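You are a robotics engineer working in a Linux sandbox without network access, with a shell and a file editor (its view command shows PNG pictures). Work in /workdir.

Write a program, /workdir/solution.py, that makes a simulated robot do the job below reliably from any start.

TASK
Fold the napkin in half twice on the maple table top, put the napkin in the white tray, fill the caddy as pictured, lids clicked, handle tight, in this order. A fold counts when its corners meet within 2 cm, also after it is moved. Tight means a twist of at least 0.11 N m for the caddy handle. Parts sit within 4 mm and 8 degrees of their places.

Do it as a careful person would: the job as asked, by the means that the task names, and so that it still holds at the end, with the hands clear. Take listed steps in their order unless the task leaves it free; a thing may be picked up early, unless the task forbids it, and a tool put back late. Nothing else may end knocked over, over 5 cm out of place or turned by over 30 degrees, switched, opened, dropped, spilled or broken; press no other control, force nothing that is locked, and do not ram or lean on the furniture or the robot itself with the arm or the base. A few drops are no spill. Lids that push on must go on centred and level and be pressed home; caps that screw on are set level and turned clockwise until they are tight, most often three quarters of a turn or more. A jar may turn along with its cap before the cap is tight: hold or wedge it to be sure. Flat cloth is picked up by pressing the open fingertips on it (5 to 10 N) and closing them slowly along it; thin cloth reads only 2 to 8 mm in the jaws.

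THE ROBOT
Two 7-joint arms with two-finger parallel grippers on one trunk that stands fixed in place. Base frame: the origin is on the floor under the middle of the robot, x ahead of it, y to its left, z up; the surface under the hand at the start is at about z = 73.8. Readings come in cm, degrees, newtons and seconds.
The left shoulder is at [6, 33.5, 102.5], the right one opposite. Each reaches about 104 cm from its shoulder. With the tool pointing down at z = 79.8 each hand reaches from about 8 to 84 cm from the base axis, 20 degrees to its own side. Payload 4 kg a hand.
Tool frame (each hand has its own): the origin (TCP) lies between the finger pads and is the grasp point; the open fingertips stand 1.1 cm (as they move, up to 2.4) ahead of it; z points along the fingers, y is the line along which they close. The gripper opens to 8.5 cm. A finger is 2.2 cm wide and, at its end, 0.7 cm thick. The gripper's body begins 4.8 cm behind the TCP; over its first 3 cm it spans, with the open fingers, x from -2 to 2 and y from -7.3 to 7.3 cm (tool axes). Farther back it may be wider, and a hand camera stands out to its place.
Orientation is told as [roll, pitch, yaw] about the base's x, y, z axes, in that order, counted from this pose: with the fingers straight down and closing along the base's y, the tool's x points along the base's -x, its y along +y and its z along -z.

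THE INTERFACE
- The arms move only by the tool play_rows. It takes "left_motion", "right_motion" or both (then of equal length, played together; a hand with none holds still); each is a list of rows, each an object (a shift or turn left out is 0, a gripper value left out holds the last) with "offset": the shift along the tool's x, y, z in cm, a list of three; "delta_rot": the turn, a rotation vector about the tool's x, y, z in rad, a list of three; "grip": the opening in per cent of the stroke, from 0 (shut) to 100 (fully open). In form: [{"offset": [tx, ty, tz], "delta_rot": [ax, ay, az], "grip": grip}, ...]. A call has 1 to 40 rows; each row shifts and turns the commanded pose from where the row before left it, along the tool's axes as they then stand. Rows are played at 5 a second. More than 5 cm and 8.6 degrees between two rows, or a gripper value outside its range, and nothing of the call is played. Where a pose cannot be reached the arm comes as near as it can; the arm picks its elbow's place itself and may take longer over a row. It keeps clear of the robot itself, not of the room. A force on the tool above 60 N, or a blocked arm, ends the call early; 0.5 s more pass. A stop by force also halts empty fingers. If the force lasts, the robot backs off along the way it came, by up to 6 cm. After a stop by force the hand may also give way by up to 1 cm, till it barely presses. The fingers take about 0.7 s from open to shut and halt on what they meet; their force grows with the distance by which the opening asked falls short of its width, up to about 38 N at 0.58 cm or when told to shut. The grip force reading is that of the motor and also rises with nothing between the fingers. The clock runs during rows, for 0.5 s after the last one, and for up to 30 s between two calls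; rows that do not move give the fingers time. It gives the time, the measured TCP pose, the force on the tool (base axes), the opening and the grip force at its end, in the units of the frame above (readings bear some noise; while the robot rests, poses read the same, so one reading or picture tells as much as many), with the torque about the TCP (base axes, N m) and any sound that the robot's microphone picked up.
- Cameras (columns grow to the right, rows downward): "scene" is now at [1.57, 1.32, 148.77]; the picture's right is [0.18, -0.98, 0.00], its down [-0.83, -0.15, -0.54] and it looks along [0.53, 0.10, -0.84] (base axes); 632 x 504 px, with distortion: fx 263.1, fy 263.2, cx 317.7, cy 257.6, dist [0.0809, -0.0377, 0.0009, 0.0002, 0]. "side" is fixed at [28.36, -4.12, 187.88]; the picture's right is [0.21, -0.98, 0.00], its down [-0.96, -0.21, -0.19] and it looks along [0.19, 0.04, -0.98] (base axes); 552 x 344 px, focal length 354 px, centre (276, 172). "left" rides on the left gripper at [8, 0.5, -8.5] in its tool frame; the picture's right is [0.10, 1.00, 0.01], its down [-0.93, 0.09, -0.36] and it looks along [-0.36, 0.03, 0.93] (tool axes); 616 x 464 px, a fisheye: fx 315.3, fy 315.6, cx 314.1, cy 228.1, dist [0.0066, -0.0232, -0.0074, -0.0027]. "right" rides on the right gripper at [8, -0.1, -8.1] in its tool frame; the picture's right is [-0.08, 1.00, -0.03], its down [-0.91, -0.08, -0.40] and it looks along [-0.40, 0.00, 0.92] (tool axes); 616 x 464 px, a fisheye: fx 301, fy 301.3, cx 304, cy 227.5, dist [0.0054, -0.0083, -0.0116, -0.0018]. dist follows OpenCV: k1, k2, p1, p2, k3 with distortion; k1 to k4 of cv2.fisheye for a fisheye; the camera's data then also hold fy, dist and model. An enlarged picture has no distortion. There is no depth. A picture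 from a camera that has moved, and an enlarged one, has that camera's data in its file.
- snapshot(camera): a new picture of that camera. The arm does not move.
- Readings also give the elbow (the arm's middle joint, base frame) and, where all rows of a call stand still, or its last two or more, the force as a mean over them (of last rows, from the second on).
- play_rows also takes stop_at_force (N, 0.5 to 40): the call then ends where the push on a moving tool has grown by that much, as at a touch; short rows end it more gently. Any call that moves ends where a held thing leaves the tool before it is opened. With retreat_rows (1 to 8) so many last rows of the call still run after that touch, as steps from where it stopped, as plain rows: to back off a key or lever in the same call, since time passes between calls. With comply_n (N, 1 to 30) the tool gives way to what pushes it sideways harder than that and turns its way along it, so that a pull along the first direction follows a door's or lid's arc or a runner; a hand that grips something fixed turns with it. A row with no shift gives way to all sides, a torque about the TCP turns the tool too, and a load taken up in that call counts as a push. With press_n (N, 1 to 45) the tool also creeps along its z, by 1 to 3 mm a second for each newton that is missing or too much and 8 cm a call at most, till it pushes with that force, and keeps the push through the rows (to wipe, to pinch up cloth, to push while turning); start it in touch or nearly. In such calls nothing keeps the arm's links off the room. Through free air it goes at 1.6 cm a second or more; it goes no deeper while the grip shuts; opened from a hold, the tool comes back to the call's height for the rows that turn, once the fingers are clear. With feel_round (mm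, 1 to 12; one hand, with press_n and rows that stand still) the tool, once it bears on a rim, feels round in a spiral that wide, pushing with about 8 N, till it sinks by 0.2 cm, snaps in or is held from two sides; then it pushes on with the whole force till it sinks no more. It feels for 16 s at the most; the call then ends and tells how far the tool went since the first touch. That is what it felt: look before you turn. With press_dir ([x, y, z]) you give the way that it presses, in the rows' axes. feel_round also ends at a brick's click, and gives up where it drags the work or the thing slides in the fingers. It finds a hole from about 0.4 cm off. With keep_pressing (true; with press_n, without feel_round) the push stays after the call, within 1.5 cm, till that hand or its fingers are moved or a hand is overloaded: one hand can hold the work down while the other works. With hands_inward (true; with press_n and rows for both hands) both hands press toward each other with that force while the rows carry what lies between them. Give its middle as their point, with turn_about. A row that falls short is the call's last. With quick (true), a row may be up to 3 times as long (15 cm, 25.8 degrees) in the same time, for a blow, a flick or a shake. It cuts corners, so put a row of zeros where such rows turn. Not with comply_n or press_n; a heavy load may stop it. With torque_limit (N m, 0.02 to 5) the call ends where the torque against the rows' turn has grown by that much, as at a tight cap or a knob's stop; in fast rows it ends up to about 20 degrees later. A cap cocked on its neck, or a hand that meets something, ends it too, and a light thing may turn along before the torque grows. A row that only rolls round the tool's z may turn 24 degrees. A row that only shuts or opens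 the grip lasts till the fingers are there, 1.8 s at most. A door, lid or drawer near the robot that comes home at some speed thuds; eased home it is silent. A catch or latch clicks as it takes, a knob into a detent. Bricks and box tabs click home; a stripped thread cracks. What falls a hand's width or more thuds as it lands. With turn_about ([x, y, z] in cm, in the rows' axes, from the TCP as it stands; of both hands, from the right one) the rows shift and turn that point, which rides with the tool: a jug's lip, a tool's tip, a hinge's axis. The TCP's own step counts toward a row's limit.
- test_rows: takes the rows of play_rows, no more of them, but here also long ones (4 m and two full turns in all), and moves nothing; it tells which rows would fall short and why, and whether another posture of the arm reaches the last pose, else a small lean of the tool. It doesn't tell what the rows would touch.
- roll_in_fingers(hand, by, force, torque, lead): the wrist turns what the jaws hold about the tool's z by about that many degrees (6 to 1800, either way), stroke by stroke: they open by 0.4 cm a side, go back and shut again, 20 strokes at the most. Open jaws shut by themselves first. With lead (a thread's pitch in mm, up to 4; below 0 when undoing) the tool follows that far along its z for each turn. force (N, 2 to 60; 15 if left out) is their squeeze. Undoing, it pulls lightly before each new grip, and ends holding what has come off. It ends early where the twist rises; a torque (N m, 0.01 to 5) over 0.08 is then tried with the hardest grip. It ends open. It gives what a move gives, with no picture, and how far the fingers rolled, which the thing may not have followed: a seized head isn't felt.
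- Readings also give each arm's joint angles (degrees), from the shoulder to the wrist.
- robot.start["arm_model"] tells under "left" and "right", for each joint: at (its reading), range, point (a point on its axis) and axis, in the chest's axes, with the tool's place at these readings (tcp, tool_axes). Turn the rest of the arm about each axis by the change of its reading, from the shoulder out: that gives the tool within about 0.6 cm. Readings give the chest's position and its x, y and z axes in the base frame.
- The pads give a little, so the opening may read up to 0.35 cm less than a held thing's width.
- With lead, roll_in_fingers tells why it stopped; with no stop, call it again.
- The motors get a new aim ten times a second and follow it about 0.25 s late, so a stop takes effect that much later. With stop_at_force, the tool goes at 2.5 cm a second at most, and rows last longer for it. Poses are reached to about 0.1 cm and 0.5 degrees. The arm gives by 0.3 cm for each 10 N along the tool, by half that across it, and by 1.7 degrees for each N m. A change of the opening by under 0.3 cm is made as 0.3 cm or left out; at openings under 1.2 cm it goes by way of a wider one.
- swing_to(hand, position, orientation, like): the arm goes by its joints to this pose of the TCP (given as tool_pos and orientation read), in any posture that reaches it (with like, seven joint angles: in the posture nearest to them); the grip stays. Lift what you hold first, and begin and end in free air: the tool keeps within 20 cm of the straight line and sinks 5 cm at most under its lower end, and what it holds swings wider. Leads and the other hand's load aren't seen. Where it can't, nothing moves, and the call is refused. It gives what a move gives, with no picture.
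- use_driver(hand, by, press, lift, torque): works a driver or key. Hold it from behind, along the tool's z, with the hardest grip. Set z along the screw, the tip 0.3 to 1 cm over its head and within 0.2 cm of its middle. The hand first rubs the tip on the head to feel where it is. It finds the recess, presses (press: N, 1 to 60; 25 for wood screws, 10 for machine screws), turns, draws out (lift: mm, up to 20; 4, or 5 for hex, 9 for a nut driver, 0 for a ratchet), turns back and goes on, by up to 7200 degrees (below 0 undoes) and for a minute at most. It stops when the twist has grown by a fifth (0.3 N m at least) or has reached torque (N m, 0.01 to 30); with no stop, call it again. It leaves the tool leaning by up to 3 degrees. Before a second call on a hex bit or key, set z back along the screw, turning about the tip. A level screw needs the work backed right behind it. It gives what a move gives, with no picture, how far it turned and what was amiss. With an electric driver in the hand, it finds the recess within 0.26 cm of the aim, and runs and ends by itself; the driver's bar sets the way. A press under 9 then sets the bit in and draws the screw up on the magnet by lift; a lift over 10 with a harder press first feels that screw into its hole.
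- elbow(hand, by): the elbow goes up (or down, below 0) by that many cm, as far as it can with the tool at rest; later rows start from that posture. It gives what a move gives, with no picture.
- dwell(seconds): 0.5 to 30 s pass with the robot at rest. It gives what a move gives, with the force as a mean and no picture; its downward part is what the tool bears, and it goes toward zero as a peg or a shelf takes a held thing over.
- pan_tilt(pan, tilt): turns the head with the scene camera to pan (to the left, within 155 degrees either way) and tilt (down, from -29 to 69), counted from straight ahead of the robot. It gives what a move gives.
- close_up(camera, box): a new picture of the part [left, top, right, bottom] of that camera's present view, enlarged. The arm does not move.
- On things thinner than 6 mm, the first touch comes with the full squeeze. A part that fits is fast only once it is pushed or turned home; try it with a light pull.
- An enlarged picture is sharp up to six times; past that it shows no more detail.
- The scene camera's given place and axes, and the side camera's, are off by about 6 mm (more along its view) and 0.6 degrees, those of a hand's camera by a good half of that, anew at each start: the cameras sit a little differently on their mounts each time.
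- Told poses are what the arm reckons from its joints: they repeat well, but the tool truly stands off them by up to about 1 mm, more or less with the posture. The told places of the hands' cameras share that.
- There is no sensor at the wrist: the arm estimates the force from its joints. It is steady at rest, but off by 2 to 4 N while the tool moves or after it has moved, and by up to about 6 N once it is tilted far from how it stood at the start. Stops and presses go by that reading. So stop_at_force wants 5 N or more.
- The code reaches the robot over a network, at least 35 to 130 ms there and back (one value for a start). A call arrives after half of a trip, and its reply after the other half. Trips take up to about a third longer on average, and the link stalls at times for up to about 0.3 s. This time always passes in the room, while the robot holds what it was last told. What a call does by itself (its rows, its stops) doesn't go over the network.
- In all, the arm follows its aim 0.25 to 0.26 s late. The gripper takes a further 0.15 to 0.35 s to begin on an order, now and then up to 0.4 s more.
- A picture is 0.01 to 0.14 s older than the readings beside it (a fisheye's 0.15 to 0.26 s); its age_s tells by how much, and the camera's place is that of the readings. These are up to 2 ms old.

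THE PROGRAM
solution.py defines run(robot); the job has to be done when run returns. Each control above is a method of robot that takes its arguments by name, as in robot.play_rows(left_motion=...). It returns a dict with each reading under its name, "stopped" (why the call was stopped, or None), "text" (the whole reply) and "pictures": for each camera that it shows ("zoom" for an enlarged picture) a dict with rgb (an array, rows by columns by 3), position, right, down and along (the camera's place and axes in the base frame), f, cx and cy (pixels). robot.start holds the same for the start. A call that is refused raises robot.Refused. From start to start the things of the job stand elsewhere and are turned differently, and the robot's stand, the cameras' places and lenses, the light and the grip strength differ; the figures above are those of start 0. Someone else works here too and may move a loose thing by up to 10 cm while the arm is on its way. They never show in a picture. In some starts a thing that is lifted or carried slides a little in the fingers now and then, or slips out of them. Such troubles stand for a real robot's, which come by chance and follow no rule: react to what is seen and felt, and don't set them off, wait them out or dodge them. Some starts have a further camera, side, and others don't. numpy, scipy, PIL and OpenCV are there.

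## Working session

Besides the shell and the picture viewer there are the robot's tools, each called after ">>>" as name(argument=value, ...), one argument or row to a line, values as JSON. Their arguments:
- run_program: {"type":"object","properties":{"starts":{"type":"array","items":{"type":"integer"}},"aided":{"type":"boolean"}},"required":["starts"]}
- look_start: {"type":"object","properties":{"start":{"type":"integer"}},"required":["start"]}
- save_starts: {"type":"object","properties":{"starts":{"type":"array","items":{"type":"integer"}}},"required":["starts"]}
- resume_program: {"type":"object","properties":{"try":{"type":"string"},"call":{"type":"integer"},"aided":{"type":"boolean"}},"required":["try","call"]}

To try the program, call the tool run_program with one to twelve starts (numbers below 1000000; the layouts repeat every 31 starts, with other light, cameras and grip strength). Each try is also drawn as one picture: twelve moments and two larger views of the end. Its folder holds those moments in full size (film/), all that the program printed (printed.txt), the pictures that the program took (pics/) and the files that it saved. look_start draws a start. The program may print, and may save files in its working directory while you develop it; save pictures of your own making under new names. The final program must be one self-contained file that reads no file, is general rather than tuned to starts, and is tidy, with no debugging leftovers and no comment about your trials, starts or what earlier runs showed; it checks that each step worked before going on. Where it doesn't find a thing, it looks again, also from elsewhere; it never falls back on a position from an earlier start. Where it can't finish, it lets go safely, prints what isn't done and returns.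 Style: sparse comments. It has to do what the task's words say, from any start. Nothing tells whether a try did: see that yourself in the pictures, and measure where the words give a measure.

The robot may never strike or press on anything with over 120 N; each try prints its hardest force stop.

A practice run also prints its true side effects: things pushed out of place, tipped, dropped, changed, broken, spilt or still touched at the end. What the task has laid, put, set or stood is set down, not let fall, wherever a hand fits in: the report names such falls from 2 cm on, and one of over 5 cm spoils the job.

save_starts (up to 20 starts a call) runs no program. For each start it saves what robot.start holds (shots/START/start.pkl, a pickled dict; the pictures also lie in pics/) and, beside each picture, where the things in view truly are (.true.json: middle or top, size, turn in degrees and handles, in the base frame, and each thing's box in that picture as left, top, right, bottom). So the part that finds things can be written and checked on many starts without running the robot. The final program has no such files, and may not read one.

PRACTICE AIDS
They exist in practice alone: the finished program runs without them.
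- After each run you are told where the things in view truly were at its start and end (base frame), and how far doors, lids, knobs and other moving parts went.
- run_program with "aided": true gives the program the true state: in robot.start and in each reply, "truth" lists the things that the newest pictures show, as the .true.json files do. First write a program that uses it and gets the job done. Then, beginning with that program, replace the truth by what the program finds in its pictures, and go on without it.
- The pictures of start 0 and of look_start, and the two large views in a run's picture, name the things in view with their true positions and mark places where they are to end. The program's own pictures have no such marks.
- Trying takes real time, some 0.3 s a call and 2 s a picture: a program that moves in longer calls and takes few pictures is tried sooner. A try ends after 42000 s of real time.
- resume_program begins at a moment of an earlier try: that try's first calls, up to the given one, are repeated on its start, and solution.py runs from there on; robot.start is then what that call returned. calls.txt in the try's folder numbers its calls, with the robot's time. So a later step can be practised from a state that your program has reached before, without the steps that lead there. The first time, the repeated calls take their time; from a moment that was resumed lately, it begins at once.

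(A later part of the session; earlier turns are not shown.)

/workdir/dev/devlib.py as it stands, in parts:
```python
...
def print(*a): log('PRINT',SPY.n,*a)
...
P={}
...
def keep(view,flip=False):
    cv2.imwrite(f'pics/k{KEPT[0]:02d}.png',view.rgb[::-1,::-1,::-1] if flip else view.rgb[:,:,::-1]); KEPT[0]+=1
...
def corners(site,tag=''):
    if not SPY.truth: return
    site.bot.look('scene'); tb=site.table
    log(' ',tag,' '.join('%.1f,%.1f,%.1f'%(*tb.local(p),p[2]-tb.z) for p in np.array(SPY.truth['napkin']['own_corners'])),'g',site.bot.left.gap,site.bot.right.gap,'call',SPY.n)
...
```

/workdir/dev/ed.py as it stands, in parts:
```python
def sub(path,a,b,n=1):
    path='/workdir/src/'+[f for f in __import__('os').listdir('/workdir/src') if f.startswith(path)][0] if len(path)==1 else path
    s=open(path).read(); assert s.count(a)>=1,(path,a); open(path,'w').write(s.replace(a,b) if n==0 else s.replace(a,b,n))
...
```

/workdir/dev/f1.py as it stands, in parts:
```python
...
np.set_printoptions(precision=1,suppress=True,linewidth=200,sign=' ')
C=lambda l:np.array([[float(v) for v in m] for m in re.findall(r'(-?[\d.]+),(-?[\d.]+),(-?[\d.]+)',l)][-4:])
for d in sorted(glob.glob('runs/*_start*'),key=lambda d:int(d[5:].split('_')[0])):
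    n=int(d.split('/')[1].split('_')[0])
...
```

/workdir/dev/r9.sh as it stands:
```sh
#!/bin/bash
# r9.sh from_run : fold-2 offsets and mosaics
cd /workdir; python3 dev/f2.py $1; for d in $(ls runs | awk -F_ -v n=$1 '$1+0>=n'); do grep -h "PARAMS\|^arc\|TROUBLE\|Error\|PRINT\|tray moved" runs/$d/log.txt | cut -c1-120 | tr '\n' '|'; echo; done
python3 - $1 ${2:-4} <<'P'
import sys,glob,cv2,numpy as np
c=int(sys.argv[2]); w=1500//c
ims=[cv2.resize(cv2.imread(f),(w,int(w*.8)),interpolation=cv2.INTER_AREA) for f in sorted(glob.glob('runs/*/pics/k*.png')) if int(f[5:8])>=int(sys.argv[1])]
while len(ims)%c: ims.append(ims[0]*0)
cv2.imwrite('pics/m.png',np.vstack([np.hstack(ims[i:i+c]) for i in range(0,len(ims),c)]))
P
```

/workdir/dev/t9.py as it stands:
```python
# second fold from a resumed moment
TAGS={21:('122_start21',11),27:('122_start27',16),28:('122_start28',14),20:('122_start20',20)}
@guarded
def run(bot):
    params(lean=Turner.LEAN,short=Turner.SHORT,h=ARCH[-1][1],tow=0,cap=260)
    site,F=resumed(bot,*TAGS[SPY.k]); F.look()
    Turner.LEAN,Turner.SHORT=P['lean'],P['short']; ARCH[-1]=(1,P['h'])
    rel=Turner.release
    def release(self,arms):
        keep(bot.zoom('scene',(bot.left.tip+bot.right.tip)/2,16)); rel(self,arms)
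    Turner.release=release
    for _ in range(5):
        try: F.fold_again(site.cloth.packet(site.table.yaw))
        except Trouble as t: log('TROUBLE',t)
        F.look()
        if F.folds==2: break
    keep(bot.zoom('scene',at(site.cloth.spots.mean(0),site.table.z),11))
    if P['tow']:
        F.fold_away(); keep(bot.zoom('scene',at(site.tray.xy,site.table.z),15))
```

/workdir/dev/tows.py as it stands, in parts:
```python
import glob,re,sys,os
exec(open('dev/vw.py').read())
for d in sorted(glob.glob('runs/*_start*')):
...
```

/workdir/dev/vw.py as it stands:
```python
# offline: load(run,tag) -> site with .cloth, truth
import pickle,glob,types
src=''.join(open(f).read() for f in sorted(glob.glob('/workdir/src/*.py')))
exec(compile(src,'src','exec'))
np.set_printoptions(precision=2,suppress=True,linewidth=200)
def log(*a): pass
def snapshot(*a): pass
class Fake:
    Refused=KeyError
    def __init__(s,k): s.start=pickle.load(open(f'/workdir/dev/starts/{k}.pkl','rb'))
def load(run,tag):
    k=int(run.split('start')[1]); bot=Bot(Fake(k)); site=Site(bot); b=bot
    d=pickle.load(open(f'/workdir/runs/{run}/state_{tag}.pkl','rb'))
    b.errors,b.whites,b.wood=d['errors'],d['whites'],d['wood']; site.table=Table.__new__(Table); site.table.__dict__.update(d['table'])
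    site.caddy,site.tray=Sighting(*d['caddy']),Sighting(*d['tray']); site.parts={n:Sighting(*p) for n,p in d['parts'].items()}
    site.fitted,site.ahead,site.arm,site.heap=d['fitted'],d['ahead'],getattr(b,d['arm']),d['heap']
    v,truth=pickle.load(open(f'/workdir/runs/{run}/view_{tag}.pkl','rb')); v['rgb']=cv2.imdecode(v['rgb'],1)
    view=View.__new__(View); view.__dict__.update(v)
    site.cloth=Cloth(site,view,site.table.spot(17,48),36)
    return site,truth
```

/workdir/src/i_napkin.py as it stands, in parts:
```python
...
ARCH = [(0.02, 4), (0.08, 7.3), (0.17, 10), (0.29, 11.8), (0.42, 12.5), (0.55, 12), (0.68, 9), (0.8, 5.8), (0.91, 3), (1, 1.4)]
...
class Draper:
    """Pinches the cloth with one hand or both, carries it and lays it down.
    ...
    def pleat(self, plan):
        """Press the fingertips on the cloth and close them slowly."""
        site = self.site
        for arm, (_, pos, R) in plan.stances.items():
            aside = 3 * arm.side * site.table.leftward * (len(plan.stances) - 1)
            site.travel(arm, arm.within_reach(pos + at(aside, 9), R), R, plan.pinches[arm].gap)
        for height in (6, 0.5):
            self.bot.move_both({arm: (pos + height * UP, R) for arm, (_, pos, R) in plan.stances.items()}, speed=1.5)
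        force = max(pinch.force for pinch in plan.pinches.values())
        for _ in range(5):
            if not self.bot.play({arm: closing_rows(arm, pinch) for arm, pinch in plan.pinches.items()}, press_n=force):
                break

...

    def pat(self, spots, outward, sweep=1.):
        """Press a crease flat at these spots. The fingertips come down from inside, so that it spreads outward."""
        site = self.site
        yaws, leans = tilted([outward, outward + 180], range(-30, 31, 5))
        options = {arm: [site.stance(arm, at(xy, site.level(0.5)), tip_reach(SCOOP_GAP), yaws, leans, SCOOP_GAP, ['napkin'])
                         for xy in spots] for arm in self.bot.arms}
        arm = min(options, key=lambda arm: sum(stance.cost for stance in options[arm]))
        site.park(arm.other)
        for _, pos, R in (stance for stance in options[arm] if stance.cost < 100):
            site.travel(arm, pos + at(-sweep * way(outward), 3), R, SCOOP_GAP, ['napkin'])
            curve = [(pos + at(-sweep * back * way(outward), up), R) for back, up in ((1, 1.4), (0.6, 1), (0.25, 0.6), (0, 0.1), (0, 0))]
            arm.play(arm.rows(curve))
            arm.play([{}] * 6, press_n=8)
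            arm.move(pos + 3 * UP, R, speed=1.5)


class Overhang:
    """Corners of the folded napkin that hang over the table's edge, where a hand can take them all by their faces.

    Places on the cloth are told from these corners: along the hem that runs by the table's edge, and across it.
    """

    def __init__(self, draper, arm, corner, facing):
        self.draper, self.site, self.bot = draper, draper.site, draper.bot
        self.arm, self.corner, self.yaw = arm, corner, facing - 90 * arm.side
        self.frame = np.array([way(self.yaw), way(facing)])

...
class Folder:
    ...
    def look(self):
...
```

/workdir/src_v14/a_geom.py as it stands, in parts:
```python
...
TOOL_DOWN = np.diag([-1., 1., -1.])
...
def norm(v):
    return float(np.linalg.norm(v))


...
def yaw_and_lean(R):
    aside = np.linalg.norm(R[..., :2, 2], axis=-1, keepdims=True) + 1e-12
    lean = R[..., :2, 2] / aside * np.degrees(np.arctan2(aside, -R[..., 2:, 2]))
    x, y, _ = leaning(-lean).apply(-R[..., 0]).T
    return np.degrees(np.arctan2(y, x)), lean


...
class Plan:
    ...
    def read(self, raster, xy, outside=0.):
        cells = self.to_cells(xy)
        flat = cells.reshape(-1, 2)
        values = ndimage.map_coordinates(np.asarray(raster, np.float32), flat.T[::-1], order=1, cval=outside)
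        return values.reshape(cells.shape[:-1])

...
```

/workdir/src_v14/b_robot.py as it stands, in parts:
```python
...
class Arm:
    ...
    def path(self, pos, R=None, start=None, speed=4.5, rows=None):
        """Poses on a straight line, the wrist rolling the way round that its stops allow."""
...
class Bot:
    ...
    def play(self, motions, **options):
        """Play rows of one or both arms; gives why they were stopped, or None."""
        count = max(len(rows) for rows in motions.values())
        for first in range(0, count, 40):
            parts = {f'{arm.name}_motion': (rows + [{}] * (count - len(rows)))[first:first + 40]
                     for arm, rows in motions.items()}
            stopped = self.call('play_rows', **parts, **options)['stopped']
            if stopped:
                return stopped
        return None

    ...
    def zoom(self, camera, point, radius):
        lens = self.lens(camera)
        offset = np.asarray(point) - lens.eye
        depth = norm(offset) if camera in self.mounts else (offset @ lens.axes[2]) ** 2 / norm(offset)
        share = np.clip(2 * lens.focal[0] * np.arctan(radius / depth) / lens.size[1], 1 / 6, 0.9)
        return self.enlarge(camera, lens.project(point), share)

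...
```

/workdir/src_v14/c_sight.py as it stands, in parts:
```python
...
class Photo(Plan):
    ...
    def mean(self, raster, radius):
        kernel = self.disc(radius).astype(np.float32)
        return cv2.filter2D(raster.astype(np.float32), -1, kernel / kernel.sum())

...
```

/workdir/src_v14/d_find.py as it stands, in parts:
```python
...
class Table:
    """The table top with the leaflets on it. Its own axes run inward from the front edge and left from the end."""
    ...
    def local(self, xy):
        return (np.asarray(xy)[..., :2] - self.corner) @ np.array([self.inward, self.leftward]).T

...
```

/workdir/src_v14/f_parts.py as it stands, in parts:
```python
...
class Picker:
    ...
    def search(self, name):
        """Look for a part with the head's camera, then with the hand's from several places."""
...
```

>>> resume_program(
  try="122_start28",
  call=224,
  aided=true,
)

```text
start 28: the program ran to its end; ended at 619 s after 79 calls; force stops 0; side effects: none; picture: runs/132_start28/film.png
truly, at the start (base frame, cm): napkin middle [72.0, -1.1, 76.0], its own corners [[66.5, 11.5, 76.7], [64.9, 3.0, 74.3], [83.9, -9.4, 74.0], [70.1, 1.6, 76.9]], 21% lying open; maple table top top [79.0, 38.5, 74.0], turned -89.0 degrees; tray top [79.4, 33.3, 74.4], turned -127.0 degrees; sprinkle caddy middle [76.1, -24.5, 75.8], turned -72.0 degrees; pink sprinkle shaker middle [54.3, -26.3, 77.0], turned 100.0 degrees; blue sprinkle shaker middle [59.7, -40.0, 77.0], turned 6.0 degrees; yellow sprinkle shaker middle [76.8, -36.1, 77.0], turned -54.0 degrees; purple sprinkle shaker middle [50.5, -3.3, 77.0], turned 57.0 degrees; pink shaker lid middle [52.3, -34.6, 74.7], turned 34.0 degrees; blue shaker lid middle [58.5, -29.7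, 74.7], turned 179.0 degrees; yellow shaker lid middle [49.2, -19.2, 74.7], turned -92.0 degrees; purple shaker lid middle [53.6, 1.2, 74.7], turned -11.0 degrees; caddy handle middle [72.1, -38.3, 75.4], turned 138.0 degrees
truly, at the end (base frame, cm): napkin middle [54.1, 12.9, 74.3], its own corners [[47.6, 20.7, 74.0], [47.4, 20.5, 74.1], [46.8, 22.3, 74.0], [46.5, 20.1, 75.0]], 28% lying open; maple table top top [79.0, 38.5, 74.0], turned -89.0 degrees; tray top [79.4, 33.3, 74.4], turned -127.0 degrees; sprinkle caddy middle [76.1, -24.5, 75.8], turned -72.0 degrees; pink sprinkle shaker middle [54.3, -26.3, 77.0], turned 100.0 degrees; blue sprinkle shaker middle [59.7, -40.0, 77.0], turned 6.0 degrees; yellow sprinkle shaker middle [76.8, -36.1, 77.0], turned -54.0 degrees; purple sprinkle shaker middle [63.1, -23.4, 77.0], turned 39.0 degrees; pink shaker lid middle [52.3, -34.6, 74.7], turned 34.0 degrees; blue shaker lid middle [58.5, -29.7, 74.7], turned 179.0 degrees; yellow shaker lid middle [53.4, -40.7, 74.7], turned -130.0 degrees; purple shaker lid middle [63.3, -34.4, 74.7], turned -29.0 degrees; caddy handle middle [72.1, -38.3, 75.4], turned 138.0 degrees; white pack middle [50.2, 49.2, 75.0], turned -139.0 degrees; pink pack middle [56.7, 58.9, 75.0], turned -87.0 degrees; pink pretzel box left front ear middle [53.8, 72.8, 74.1], turned to -0.0 degrees (shut 90.0, open 0.0)
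truly, parts that move: pink pretzel box left front ear turns from 90 (shut) to 0 (open) degrees: -0 at the start, -0 to -0 on the way, -0 at the end
```

```bash
cd /workdir; dev/r9.sh 131; grep -h "^NAP\|^packet\|Error" runs/13[12]_*/log.txt | cut -c1-130
```

```text
131/21   over -0.3,-0.2 -1.3,-0.6 -1.3,-0.6 | after -0.2,-0.2  1.1, 0.5  1.5, 1.7 | 2.6 1.4
132/28   over  0.2, 0.2 -1.5,-0.7 -1.3,-1.1 | after  0.1, 0.2  0.5,-0.7  1.7,-0.8 | 1.9 2.4
arc 9 [[-50.0, -2.0], [-34.0, 21.0]]|
arc 20 [[-51.0, 2.0], [-18.0, 27.0]]|
NAP 20 call 196 0.5 -2.6,24.7,-1.1 -1.4,24.3,-0.7 2.8,54.7,-0.1 2.3,54.8,0.0 near [1.4 1.4 0.5 0.5] spread 30.8
packet [[2.0, 55.3], [-3.3, 24.2]] [ 31.58  17.11 545.42   0.83]
NAP 21 call 213 0.51 -1.9,23.9,-0.3 -1.4,24.1,-0.3 2.9,54.8,-0.1 2.9,55.1,0.1 near [0.5 0.5 0.4 0.4] spread 31.5
packet [[2.6, 55.5], [-2.3, 23.5]] [ 32.34  16.88 547.76   0.9 ]
NAP 22 call 222 0.51 -2.3,23.3,-0.8 -1.6,23.5,-0.9 2.9,54.9,-0.1 3.0,55.2,0.1 near [0.7 0.7 0.4 0.4] spread 32.3
packet [[2.6, 55.5], [-2.9, 23.1]] [ 32.94  16.98 551.61   0.9 ]
NAP 23 call 230 0.51 -2.3,23.3,-1.0 -1.7,23.4,-1.1 2.4,54.9,-0.1 2.5,55.2,0.1 near [0.6 0.6 0.4 0.4] spread 32.4
packet [[2.0, 55.6], [-3.1, 23.0]] [ 33.04  16.98 552.08   0.9 ]
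NAP 24 call 245 0.48 -1.6,23.0,2.1 -0.9,23.2,1.8 2.9,54.3,-0.1 2.9,54.0,0.2 near [0.8 0.8 0.4 0.4] spread 31.7
NAP 25 call 256 0.26 3.6,55.6,0.3 4.8,55.8,0.4 2.9,54.6,-0.1 2.7,54.4,0.0 near [1.2 1.2 0.2 0.2] spread 2.5
packet [[2.5, 56.0], [1.9, 39.6]] [ 16.45  16.97 275.78   0.82]
NAP 26 call 269 0.26 3.5,55.0,0.1 4.0,54.7,0.5 2.9,54.6,-0.1 2.7,54.4,0.0 near [0.7 0.7 0.2 0.2] spread 1.4
packet [[2.4, 55.2], [2.1, 38.6]] [ 16.64  16.78 276.23   0.87]
NAP 20 call 237 0.5 2.3,67.4,-0.1 2.1,67.5,-0.0 -2.4,36.3,-0.7 -1.9,36.5,-1.2 near [0.2 0.2 0.8 0.8] spread 31.5
packet [[2.1, 68.1], [-2.8, 36.1]] [ 32.43  16.78 547.81   0.87]
NAP 21 call 254 0.51 2.4,67.4,-0.1 2.2,67.5,-0.0 -2.3,36.0,-0.7 -1.8,36.4,-1.2 near [0.2 0.2 0.9 0.9] spread 31.8
packet [[2.3, 68.1], [-2.7, 35.9]] [ 32.58  16.77 545.49   0.9 ]
NAP 22 call 263 0.51 2.4,67.4,-0.1 2.2,67.6,-0.0 -2.3,35.8,-0.8 -1.8,36.1,-1.3 near [0.2 0.2 0.8 0.8] spread 32.1
packet [[2.3, 68.2], [-2.8, 35.7]] [ 32.9   16.74 545.98   0.86]
NAP 23 call 278 0.47 2.7,66.8,-0.1 2.4,66.6,-0.0 -1.4,35.4,2.3 -1.0,36.3,1.7 near [0.3 0.3 1.2 1.2] spread 31.8
NAP 24 call 289 0.27 2.6,67.0,-0.1 2.4,66.9,-0.0 1.8,68.7,-0.1 1.8,67.5,0.9 near [0.2 0.2 1.6 1.2] spread 1.8
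packet [[1.9, 69.3], [0.8, 52.2]] [ 17.12  16.77 284.76   0.67]
NAP 25 call 302 0.28 2.7,66.4,-0.1 2.5,66.2,-0.0 2.0,68.1,-0.1 1.6,65.9,0.9 near [0.3 0.3 1.8 1.3] spread 2.4
packet [[2.0, 68.4], [0.6, 50.3]] [ 18.16  16.61 289.94   0.7 ]
```

View /workdir/pics/m.png

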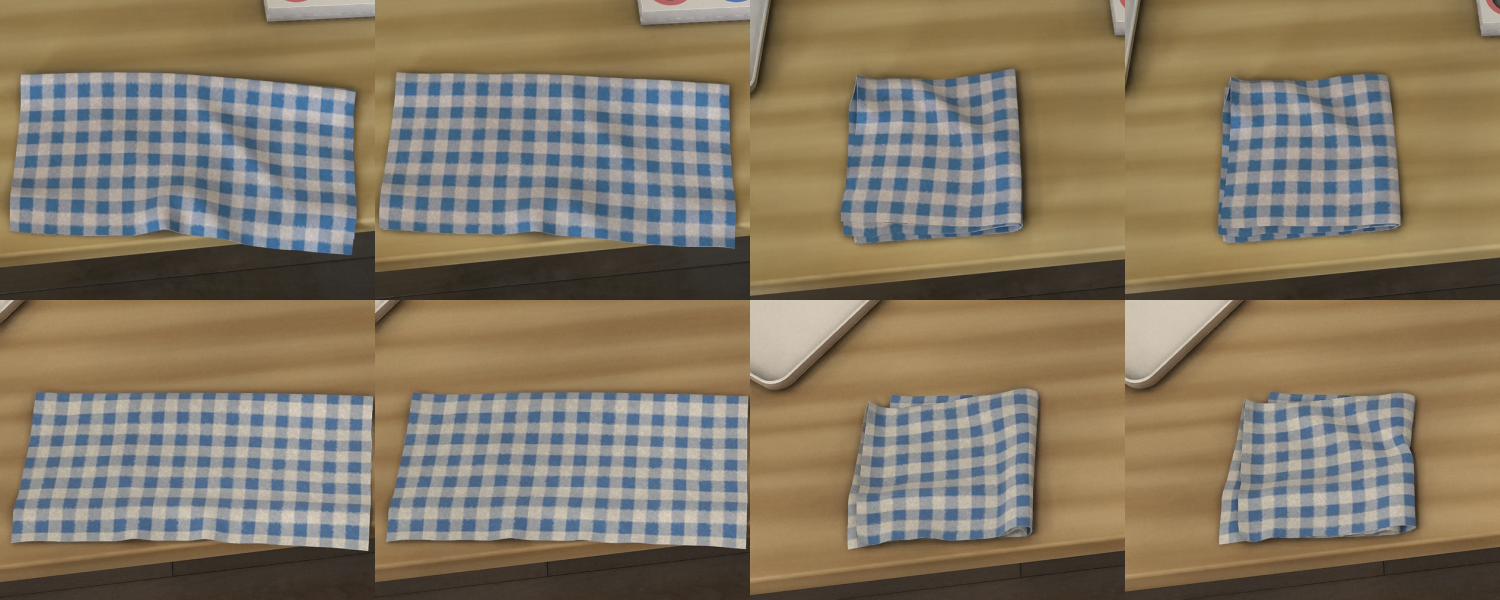

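```bash
cd /workdir && cat > /tmp/e.py <<'E'
exec(open('dev/ed.py').read())
s=open('src/i_napkin.py').read(); i=s.index("\n    def pat("); j=s.index("\n\nclass Overhang"); open('dev/pat.txt','w').write(s[i:j]); open('src/i_napkin.py','w').write(s[:i]+s[j:])
sub('dev/t9.py',"h=ARCH[-1][1],","arch=ARCH[:],")
sub('dev/t9.py',"ARCH[-1]=(1,P['h'])","ARCH[:]=P['arch']")
sub('dev/t9.py',"keep(bot.zoom('scene',(bot.left.tip+bot.right.tip)/2,16))","keep(bot.look(self.arm.name))")
sub('dev/t9.py',"    for _ in range(5):","""    fo=Draper.follow
    def follow(self,tracks):
        n=len(tracks[bot.left]); cuts=[0,n//2,int(n*.7),int(n*.85),n-1]
        for a,b in zip(cuts,cuts[1:]):
            fo(self,{arm:t[a:b+1] for arm,t in tracks.items()}); corners(site,'way')
    Draper.follow=follow
    for _ in range(5):""")
E
python3 /tmp/e.py; A='[[0.02,4],[0.08,7.3],[0.17,10],[0.29,12],[0.42,13.2],[0.53,13.5],[0.68,12.5],[0.82,10.1],[0.93,6.7],[0.985,3.8],[1,2.2]]'; echo "[{\"arch\":$A,\"short\":[3.6,3.0]},{\"arch\":$A,\"short\":[2.6,2.0]},{\"arch\":$A,\"short\":[3.2,2.6]}]" > dev/queue.json; dev/mk.sh dev/t9.py
```

```text
(no output)
```

>>> resume_program(
  try="122_start28",
  call=224,
  aided=true,
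)

```text
start 28: the program ran to its end; ended at 555 s after 48 calls; force stops 0; side effects: none; picture: runs/133_start28/film.png
truly, at the start (base frame, cm): napkin middle [72.0, -1.1, 76.0], its own corners [[66.5, 11.5, 76.7], [64.9, 3.0, 74.3], [83.9, -9.4, 74.0], [70.1, 1.6, 76.9]], 21% lying open; maple table top top [79.0, 38.5, 74.0], turned -89.0 degrees; tray top [79.4, 33.3, 74.4], turned -127.0 degrees; sprinkle caddy middle [76.1, -24.5, 75.8], turned -72.0 degrees; pink sprinkle shaker middle [54.3, -26.3, 77.0], turned 100.0 degrees; blue sprinkle shaker middle [59.7, -40.0, 77.0], turned 6.0 degrees; yellow sprinkle shaker middle [76.8, -36.1, 77.0], turned -54.0 degrees; purple sprinkle shaker middle [50.5, -3.3, 77.0], turned 57.0 degrees; pink shaker lid middle [52.3, -34.6, 74.7], turned 34.0 degrees; blue shaker lid middle [58.5, -29.7, 74.7], turned 179.0 degrees; yellow shaker lid middle [49.2, -19.2, 74.7], turned -92.0 degrees; purple shaker lid middle [53.6, 1.2, 74.7], turned -11.0 degrees; caddy handle middle [72.1, -38.3, 75.4], turned 138.0 degrees
truly, at the end (base frame, cm): napkin middle [54.4, 14.2, 74.3], its own corners [[47.6, 21.4, 74.0], [47.3, 21.3, 74.1], [47.7, 23.7, 74.0], [47.3, 22.7, 74.9]], 27% lying open; maple table top top [79.0, 38.5, 74.0], turned -89.0 degrees; tray top [79.4, 33.3, 74.4], turned -127.0 degrees; sprinkle caddy middle [76.1, -24.5, 75.8], turned -72.0 degrees; pink sprinkle shaker middle [54.3, -26.3, 77.0], turned 100.0 degrees; blue sprinkle shaker middle [59.7, -40.0, 77.0], turned 6.0 degrees; yellow sprinkle shaker middle [76.8, -36.1, 77.0], turned -54.0 degrees; purple sprinkle shaker middle [63.1, -23.4, 77.0], turned 39.0 degrees; pink shaker lid middle [52.3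, -34.6, 74.7], turned 34.0 degrees; blue shaker lid middle [58.5, -29.7, 74.7], turned 179.0 degrees; yellow shaker lid middle [53.4, -40.7, 74.7], turned -130.0 degrees; purple shaker lid middle [63.3, -34.4, 74.7], turned -29.0 degrees; caddy handle middle [72.1, -38.3, 75.4], turned 138.0 degrees; white pack middle [50.2, 49.2, 75.0], turned -139.0 degrees; pink pack middle [56.7, 58.9, 75.0], turned -87.0 degrees; pink pretzel box left front ear middle [53.8, 72.8, 74.1], turned to -0.0 degrees (shut 90.0, open 0.0)
truly, parts that move: pink pretzel box left front ear turns from 90 (shut) to 0 (open) degrees: -0 at the start, -0 to -0 on the way, -0 at the end
```

>>> resume_program(
  try="122_start28",
  call=224,
  aided=true,
)

```text
start 28: the program ran to its end; ended at 553 s after 48 calls; force stops 0; side effects: none; picture: runs/134_start28/film.png
truly, at the start (base frame, cm): napkin middle [72.0, -1.1, 76.0], its own corners [[66.5, 11.5, 76.7], [64.9, 3.0, 74.3], [83.9, -9.4, 74.0], [70.1, 1.6, 76.9]], 21% lying open; maple table top top [79.0, 38.5, 74.0], turned -89.0 degrees; tray top [79.4, 33.3, 74.4], turned -127.0 degrees; sprinkle caddy middle [76.1, -24.5, 75.8], turned -72.0 degrees; pink sprinkle shaker middle [54.3, -26.3, 77.0], turned 100.0 degrees; blue sprinkle shaker middle [59.7, -40.0, 77.0], turned 6.0 degrees; yellow sprinkle shaker middle [76.8, -36.1, 77.0], turned -54.0 degrees; purple sprinkle shaker middle [50.5, -3.3, 77.0], turned 57.0 degrees; pink shaker lid middle [52.3, -34.6, 74.7], turned 34.0 degrees; blue shaker lid middle [58.5, -29.7, 74.7], turned 179.0 degrees; yellow shaker lid middle [49.2, -19.2, 74.7], turned -92.0 degrees; purple shaker lid middle [53.6, 1.2, 74.7], turned -11.0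 degrees; caddy handle middle [72.1, -38.3, 75.4], turned 138.0 degrees
truly, at the end (base frame, cm): napkin middle [54.5, 14.3, 74.3], its own corners [[47.6, 21.4, 74.0], [47.4, 21.2, 74.1], [47.8, 24.0, 74.0], [47.3, 23.2, 74.7]], 28% lying open; maple table top top [79.0, 38.5, 74.0], turned -89.0 degrees; tray top [79.4, 33.3, 74.4], turned -127.0 degrees; sprinkle caddy middle [76.1, -24.5, 75.8], turned -72.0 degrees; pink sprinkle shaker middle [54.3, -26.3, 77.0], turned 100.0 degrees; blue sprinkle shaker middle [59.7, -40.0, 77.0], turned 6.0 degrees; yellow sprinkle shaker middle [76.8, -36.1, 77.0], turned -54.0 degrees; purple sprinkle shaker middle [63.1, -23.4, 77.0], turned 39.0 degrees; pink shaker lid middle [52.3, -34.6, 74.7], turned 34.0 degrees; blue shaker lid middle [58.5, -29.7, 74.7], turned 179.0 degrees; yellow shaker lid middle [53.4, -40.7, 74.7], turned -130.0 degrees; purple shaker lid middle [63.3, -34.4, 74.7], turned -29.0 degrees; caddy handle middle [72.1, -38.3, 75.4], turned 138.0 degrees; white pack middle [50.2, 49.2, 75.0], turned -139.0 degrees; pink pack middle [56.7, 58.9, 75.0], turned -87.0 degrees; pink pretzel box left front ear middle [53.8, 72.8, 74.1], turned to -0.0 degrees (shut 90.0, open 0.0)
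truly, parts that move: pink pretzel box left front ear turns from 90 (shut) to 0 (open) degrees: -0 at the start, -0 to -0 on the way, -0 at the end
```

>>> resume_program(
  try="122_start27",
  call=234,
  aided=true,
)

```text
start 27: the program ran to its end; ended at 609 s after 49 calls; force stops 0; side effects: none; picture: runs/135_start27/film.png
truly, at the start (base frame, cm): napkin middle [55.1, 15.4, 77.1], its own corners [[44.9, 22.5, 75.4], [51.0, 14.7, 74.9], [67.1, 13.2, 74.9], [52.3, 15.9, 79.0]], 18% lying open; maple table top top [65.4, 52.3, 74.8], turned -88.0 degrees; tray top [49.8, 44.9, 75.2], turned -105.0 degrees; sprinkle caddy middle [64.3, -8.5, 76.6], turned -106.0 degrees; pink sprinkle shaker middle [46.5, -4.4, 77.8], turned 76.0 degrees; blue sprinkle shaker middle [69.1, -21.7, 77.8], turned -36.0 degrees; yellow sprinkle shaker middle [48.7, -21.9, 77.8], turned 162.0 degrees; purple sprinkle shaker middle [36.8, -24.5, 77.8], turned -26.0 degrees; pink shaker lid middle [40.5, 9.6, 75.6], turned -110.0 degrees; blue shaker lid middle [50.9, -13.1, 75.6], turned -139.0 degrees; yellow shaker lid middle [39.0, -29.6, 75.6], turned 131.0 degrees; purple shaker lid middle [36.7, -8.8, 75.6], turned -151.0 degrees; caddy handle middle [61.3, -28.6, 76.2], turned -6.0 degrees; white tray middle [49.8, 44.9, 75.8], turned -105.0 degrees; caddy leaflet middle [86.1, -6.4, 88.1], turned -84.0 degrees
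truly, at the end (base frame, cm): napkin middle [41.2, 5.0, 75.2], its own corners [[34.4, -4.5, 75.1], [34.6, -2.4, 75.1], [34.7, -2.1, 75.0], [35.1, -4.1, 75.2]], 27% lying open; maple table top top [65.4, 52.3, 74.8], turned -88.0 degrees; tray top [49.8, 44.9, 75.2], turned -105.0 degrees; sprinkle caddy middle [64.3, -8.5, 76.6], turned -106.0 degrees; pink sprinkle shaker middle [60.9, -21.6, 77.8], turned 56.0 degrees; blue sprinkle shaker middle [69.1, -21.7, 77.8], turned -36.0 degrees; yellow sprinkle shaker middle [48.7, -21.9, 77.8], turned 162.0 degrees; purple sprinkle shaker middle [36.8, -24.5, 77.8], turned -26.0 degrees; pink shaker lid middle [41.8, -19.2, 75.6], turned -148.0 degrees; blue shaker lid middle [50.9, -13.1, 75.6], turned -139.0 degrees; yellow shaker lid middle [39.0, -29.6, 75.6], turned 131.0 degrees; purple shaker lid middle [36.7, -8.8, 75.6], turned -151.0 degrees; caddy handle middle [61.3, -28.6, 76.2], turned -6.0 degrees; white pack middle [36.4, 63.0, 75.9], turned -82.0 degrees; pink pack middle [43.0, 72.6, 75.9], turned -86.0 degrees; pink pretzel box left front ear middle [40.1, 86.5, 74.9], turned to -0.0 degrees (shut 90.0, open 0.0)
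truly, parts that move: pink pretzel box left front ear turns from 90 (shut) to 0 (open) degrees: -0 at the start, -0 to -0 on the way, -0 at the end
```

```bash
cd /workdir; dev/r9.sh 133 | cut -c1-110; grep -h "^NAP\|^  way\|Error" runs/13[345]_*/log.txt | sed 's/call [0-9]* //; s/ near.*//; s/ g .*//' | cut -c1-130
```

```text
133/28   over  0.1, 0.2 -2.1,-0.4 -1.9,-0.2 | after  0.1, 0.3  1.4,-0.2  2.4, 0.0 | 2.4
134/28   over  0.2, 0.2 -1.1,-0.4 -1.0,-0.3 | after  0.2, 0.2  2.0,-0.4  2.8,-0.0 | 2.8
135/27   over -0.3, 0.0 -1.5,-1.0 -1.4,-0.5 | after -0.3, 0.1  2.1,-0.5  1.8, 0.3 | 2.4
PARAMS {'arch': [[0.02, 4], [0.08, 7.3], [0.17, 10], [0.29, 12], [0.42, 13.2], [0.53, 13.5], [0.68, 12.5], [0.
PARAMS {'arch': [[0.02, 4], [0.08, 7.3], [0.17, 10], [0.29, 12], [0.42, 13.2], [0.53, 13.5], [0.68, 12.5], [0.
PARAMS {'arch': [[0.02, 4], [0.08, 7.3], [0.17, 10], [0.29, 12], [0.42, 13.2], [0.53, 13.5], [0.68, 12.5], [0.
NAP 20 0.5 2.3,67.4,-0.1 2.1,67.5,-0.0 -2.4,36.3,-0.7 -1.9,36.5,-1.2
NAP 21 0.47 2.8,67.1,-0.1 2.6,67.0,-0.0 -1.3,35.7,2.4 -1.1,36.4,1.9
  way 2.8,67.1,-0.1 2.6,67.0,-0.0 0.2,48.2,15.6 0.3,48.4,14.9
  way 2.8,67.1,-0.1 2.6,67.0,-0.0 1.1,56.5,14.9 1.1,56.4,14.3
  way 2.8,67.1,-0.1 2.7,67.0,-0.0 1.7,62.5,10.1 1.6,62.3,9.6
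  way 2.8,67.1,-0.1 2.6,67.0,-0.0 2.0,65.2,4.3 1.8,65.0,3.8
NAP 22 0.27 2.8,67.1,-0.1 2.5,67.0,-0.0 2.9,69.4,-0.1 2.5,68.4,0.8
NAP 20 0.5 2.3,67.4,-0.1 2.1,67.5,-0.0 -2.4,36.3,-0.7 -1.9,36.5,-1.2
NAP 21 0.47 2.8,67.0,-0.1 2.7,66.9,-0.0 -1.4,35.7,2.4 -1.0,36.4,1.9
  way 2.9,67.1,-0.1 2.8,67.0,-0.0 -0.0,48.8,15.5 0.3,49.0,14.8
  way 2.9,67.1,-0.1 2.8,67.0,-0.0 1.1,57.2,14.8 1.2,57.0,14.2
  way 2.9,67.1,-0.1 2.8,67.0,-0.0 2.0,63.2,9.9 1.8,63.1,9.5
  way 2.9,67.1,-0.1 2.7,66.9,0.2 2.3,65.9,4.1 2.1,65.9,3.8
NAP 22 0.28 2.8,67.1,-0.1 2.6,66.9,-0.0 3.0,69.7,-0.1 2.5,68.9,0.6
NAP 20 0.49 -2.1,59.7,-1.5 1.8,29.9,0.5 1.9,30.2,0.3 -1.8,60.2,-1.3
NAP 21 0.47 -1.8,60.3,2.0 2.4,29.9,0.6 2.5,30.3,0.4 -1.2,60.3,1.9
  way -0.2,47.1,15.3 2.4,29.9,0.6 2.5,30.2,0.3 0.3,47.3,15.3
  way 0.5,39.1,13.5 2.4,29.9,0.6 2.5,30.2,0.4 1.0,39.2,13.7
  way 0.9,33.2,8.1 2.4,29.9,0.6 2.5,30.2,0.4 1.4,33.3,8.5
  way 1.2,31.2,3.5 2.4,29.9,0.5 2.4,30.2,0.3 1.7,31.2,3.9
NAP 22 0.27 2.1,27.8,0.2 2.3,29.9,0.2 2.4,30.2,0.1 2.8,28.2,0.3
```

View /workdir/pics/m.png

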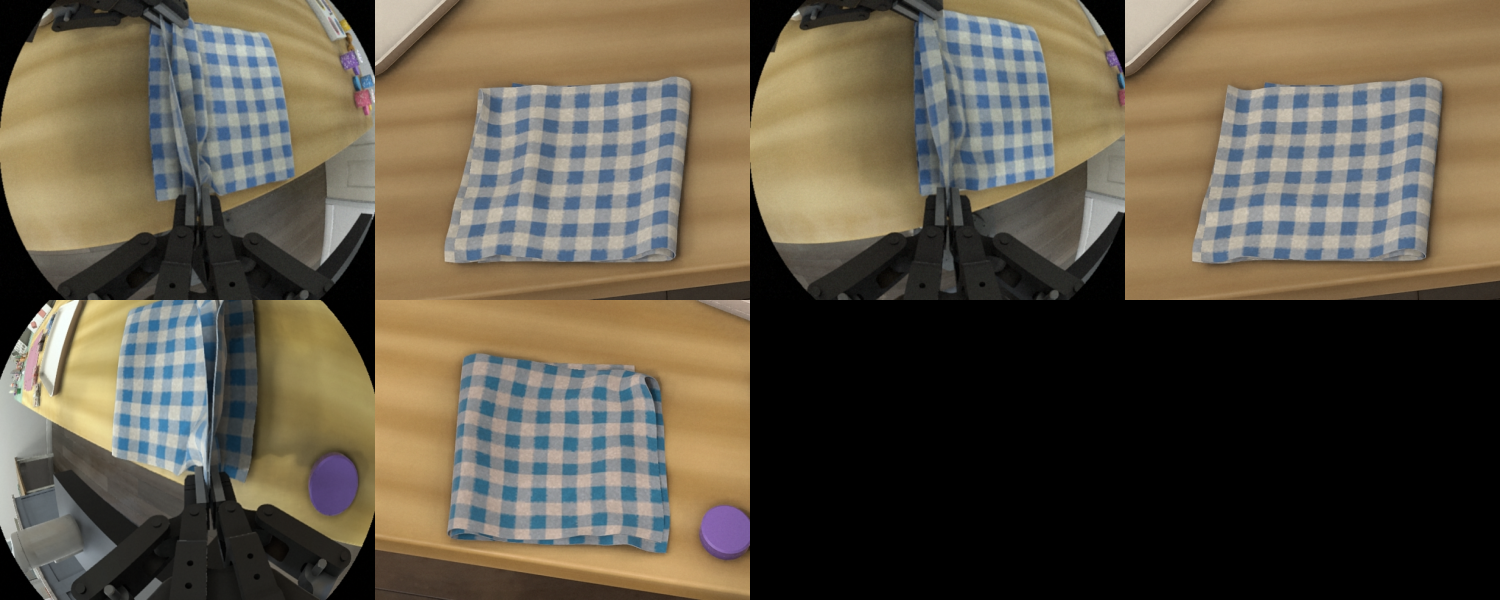

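```bash
cd /workdir; cat > dev/f3.py <<'E'
# error budget of fold 2
exec(open('dev/vw.py').read()); import re,os,sys
C=lambda l:np.array([[float(v) for v in m] for m in re.findall(r'(-?[\d.]+),(-?[\d.]+),(-?[\d.]+)',l)])
rows=[]
print('run     bite  acr | tip   acr  h lean | sum  drag over after gain | across pred after | in-out len')
for d in sorted(glob.glob('runs/*_start*')):
    if int(d[5:8])<int(sys.argv[1]) or not os.path.exists(d+'/log.txt'): continue
    L=open(d+'/log.txt').read().split('\n')
    for i,l in enumerate(L):
        if not l.startswith('  over') or not any(x.startswith('pull') for x in L[:i]): continue
        tk=next(x for x in L[i::-1] if x.startswith('  taken')); tip0,*c0=C(tk); c0=np.array(c0)
        nap=next(x for x in L[i::-1] if x.startswith('NAP ')); mid=C(nap); over=C(l); post=C(next(x for x in L[i:] if x.startswith('NAP ')))
        pk=next(x for x in L[i:] if x.startswith('packet')).split(']]')[1]
        if len(post)<4: continue
        tb=Table.__new__(Table); tb.__dict__.update(pickle.load(open(f'{d}/state_{nap.split()[1]}.pkl','rb'))['table'])
        h='L' if float(tk.split(' g ')[1].split()[0])<1 else 'R'
        m=re.search(h+r' (\[.*?\]) (\[.*?\])',next(x for x in L[i::-1] if 'play_rows' in x)); R=Rotation.from_euler('xyz',eval(m[2]),degrees=True).as_matrix()@TOOL_DOWN
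        tip=np.array(eval(m[1]))+2.35*R[:,2]; z=tip[2]-tb.z; tip=tb.local(tip)
        mv=np.linalg.norm(c0-tip0,axis=1)<8; u=(mid[~mv].mean(0)-mid[mv].mean(0))[:2]; u/=norm(u); v=np.array([u[1],-u[0]]); v*=np.sign(v[0])
        b=c0[mv].mean(0)-tip0; bite=np.hypot(b[:2]@u,b[2]); base=mid[~mv].mean(0)[:2]
        off=lambda c:(c[mv].mean(0)-c[~mv].mean(0))[:2]
        lean=yaw_and_lean(R)[1]@np.array([tb.inward,tb.leftward]).T
        drag=post[~mv].mean(0)[:2]-base; s=(tip-base)@u+bite
        print(d[5:].replace('_start','/').ljust(7),'%4.1f %4.1f |%4.1f %4.1f %3.1f %3d |%4.1f %4.1f %4.1f %4.1f %4.1f |%4.1f %4.1f |%4.1f'%(bite,-b[:2]@v,(tip-base)@u,(tip-base)@v,z,lean@u,s,drag@u,off(over)@u,off(post)@u,off(post)@u+drag@u-s,(tip-base+b[:2])@v,off(post)@v,np.ptp(post[mv,:2]@u)),pk[:16])
E
python3 dev/f3.py 115
```

```text
run     bite  acr | tip   acr  h lean | sum  drag over after gain | across pred after | in-out len
115/10   2.6 -0.1 |-2.6  0.6 1.3 -15 | 0.0  0.6 -2.7 -0.1  0.5 | 0.7  0.5 | 1.0  [ 16.65  17.1  
115/14   2.2  0.4 |-3.4  0.8 1.4 -25 |-1.2  0.2 -2.7 -0.8  0.6 | 0.3  0.1 | 0.5  [ 16.41  16.63 
115/5    1.7  0.9 |-3.4  0.8 1.4 -24 |-1.7  0.1 -2.9 -0.6  1.1 |-0.1 -0.1 | 0.1  [ 16.2   16.5  
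115/8    2.1  0.5 |-3.4  1.3 1.4 -23 |-1.4 -0.2 -2.6 -0.1  1.1 | 0.8  0.5 | 0.3  [ 16.37  16.39 
116/0    1.7  0.2 |-3.0  1.5 1.4 -23 |-1.2  0.2 -2.5 -0.2  1.3 | 1.3  0.8 | 0.5  [ 16.53  16.89 
116/26   1.7  0.4 |-2.8  0.6 1.6  -8 |-1.1  0.9 -3.5 -0.8  1.2 | 0.3 -0.6 | 0.2  [ 16.39  16.52 
116/29   1.9  1.0 |-3.0  0.9 1.4   0 |-1.0  0.7 -3.8 -0.4  1.3 |-0.1 -0.4 | 0.2  [ 16.84  16.42 
116/7    2.0  0.5 |-3.3  0.1 1.3 -22 |-1.3  0.3 -2.9 -1.0  0.6 |-0.4 -0.5 | 0.2  [ 16.65  16.5  
120/15   2.1  0.7 |-3.2  0.6 1.4  -9 |-1.1  0.8 -3.6 -1.2  0.7 |-0.0 -0.2 | 0.5  [ 16.79  16.67 
120/16   2.2  0.9 |-3.1  1.1 1.4 -28 |-0.8  0.3 -2.4 -0.5  0.7 | 0.2  0.2 | 0.4  [ 16.67  16.46 
120/2    1.9 -0.2 |-3.0  0.0 1.3 -25 |-1.1  0.3 -2.5 -0.8  0.6 | 0.2 -0.0 | 0.8  [ 16.44  17.03 
120/4    1.8  0.5 |-2.1  0.4 1.3 -27 |-0.2  0.3 -1.6  0.3  0.9 |-0.1 -0.2 | 0.2  [ 16.39  16.73 
120/6    2.5  0.3 |-2.9  0.7 1.5 -24 |-0.5  0.5 -2.5 -0.1  0.9 | 0.4  0.3 | 1.1  [ 16.57  16.93 
120/9    2.0  0.4 |-3.6  0.9 1.2 -23 |-1.5  0.1 -2.8 -0.9  0.7 | 0.4  0.1 | 0.7  [ 16.28  16.48 
122/11   2.1  0.7 |-2.7  0.6 1.3 -22 |-0.5  0.8 -2.7 -0.9  0.5 |-0.1 -0.8 | 0.8  [ 16.35  16.95 
122/20   2.2  1.0 |-2.0  1.0 1.4 -18 | 0.1  0.8 -2.3 -0.2  0.4 |-0.0 -0.1 | 0.3  [ 16.54  16.51 
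122/24   1.9  0.3 |-2.4  0.7 1.4 -29 |-0.5  0.2 -1.6  0.5  1.2 | 0.4  0.1 | 0.1  [ 16.39  16.51 
122/28   2.0  0.8 |-2.1  0.5 1.5 -13 |-0.1  0.9 -2.4  0.0  1.0 |-0.3 -0.5 | 0.5  [ 16.19  16.66 
127/21   2.4 -0.1 |-2.3  0.1 1.4 -39 | 0.1  0.0 -0.6  1.2  1.1 | 0.2  0.9 | 0.1  [ 16.65  16.79 
128/28   2.2  0.3 |-2.1 -0.3 1.4 -18 | 0.1  0.8 -2.1  0.4  1.0 |-0.6 -0.9 | 0.5  [ 16.23  16.82 
129/28   2.2  0.3 |-2.1 -0.0 1.4 -19 | 0.1  0.9 -2.3  0.3  1.1 |-0.3 -0.9 | 0.7  [ 16.19  16.66 
131/21   2.2  0.3 |-2.0  0.2 1.2 -34 | 0.2  0.3 -1.1  1.4  1.6 |-0.1  1.2 | 0.4  [ 16.45  16.97 
132/28   2.2  0.3 |-1.8  0.2 1.5 -18 | 0.5  0.2 -1.5  1.1  0.8 |-0.1 -0.8 | 1.2  [ 17.12  16.77 
133/28   2.4  0.4 |-2.6  0.1 2.2 -18 |-0.2 -0.0 -2.0  1.8  2.1 |-0.3 -0.2 | 1.0  [ 17.33  16.7  
134/28   2.2  0.4 |-1.5  0.0 2.2 -14 | 0.7  0.0 -1.2  2.3  1.6 |-0.3 -0.2 | 0.9  [ 17.53  16.8  
135/27   2.3  0.5 |-2.3  0.3 2.2 -32 |-0.1  0.0 -1.3  2.0  2.2 |-0.2 -0.2 | 0.3  [ 17.21  16.53 
```

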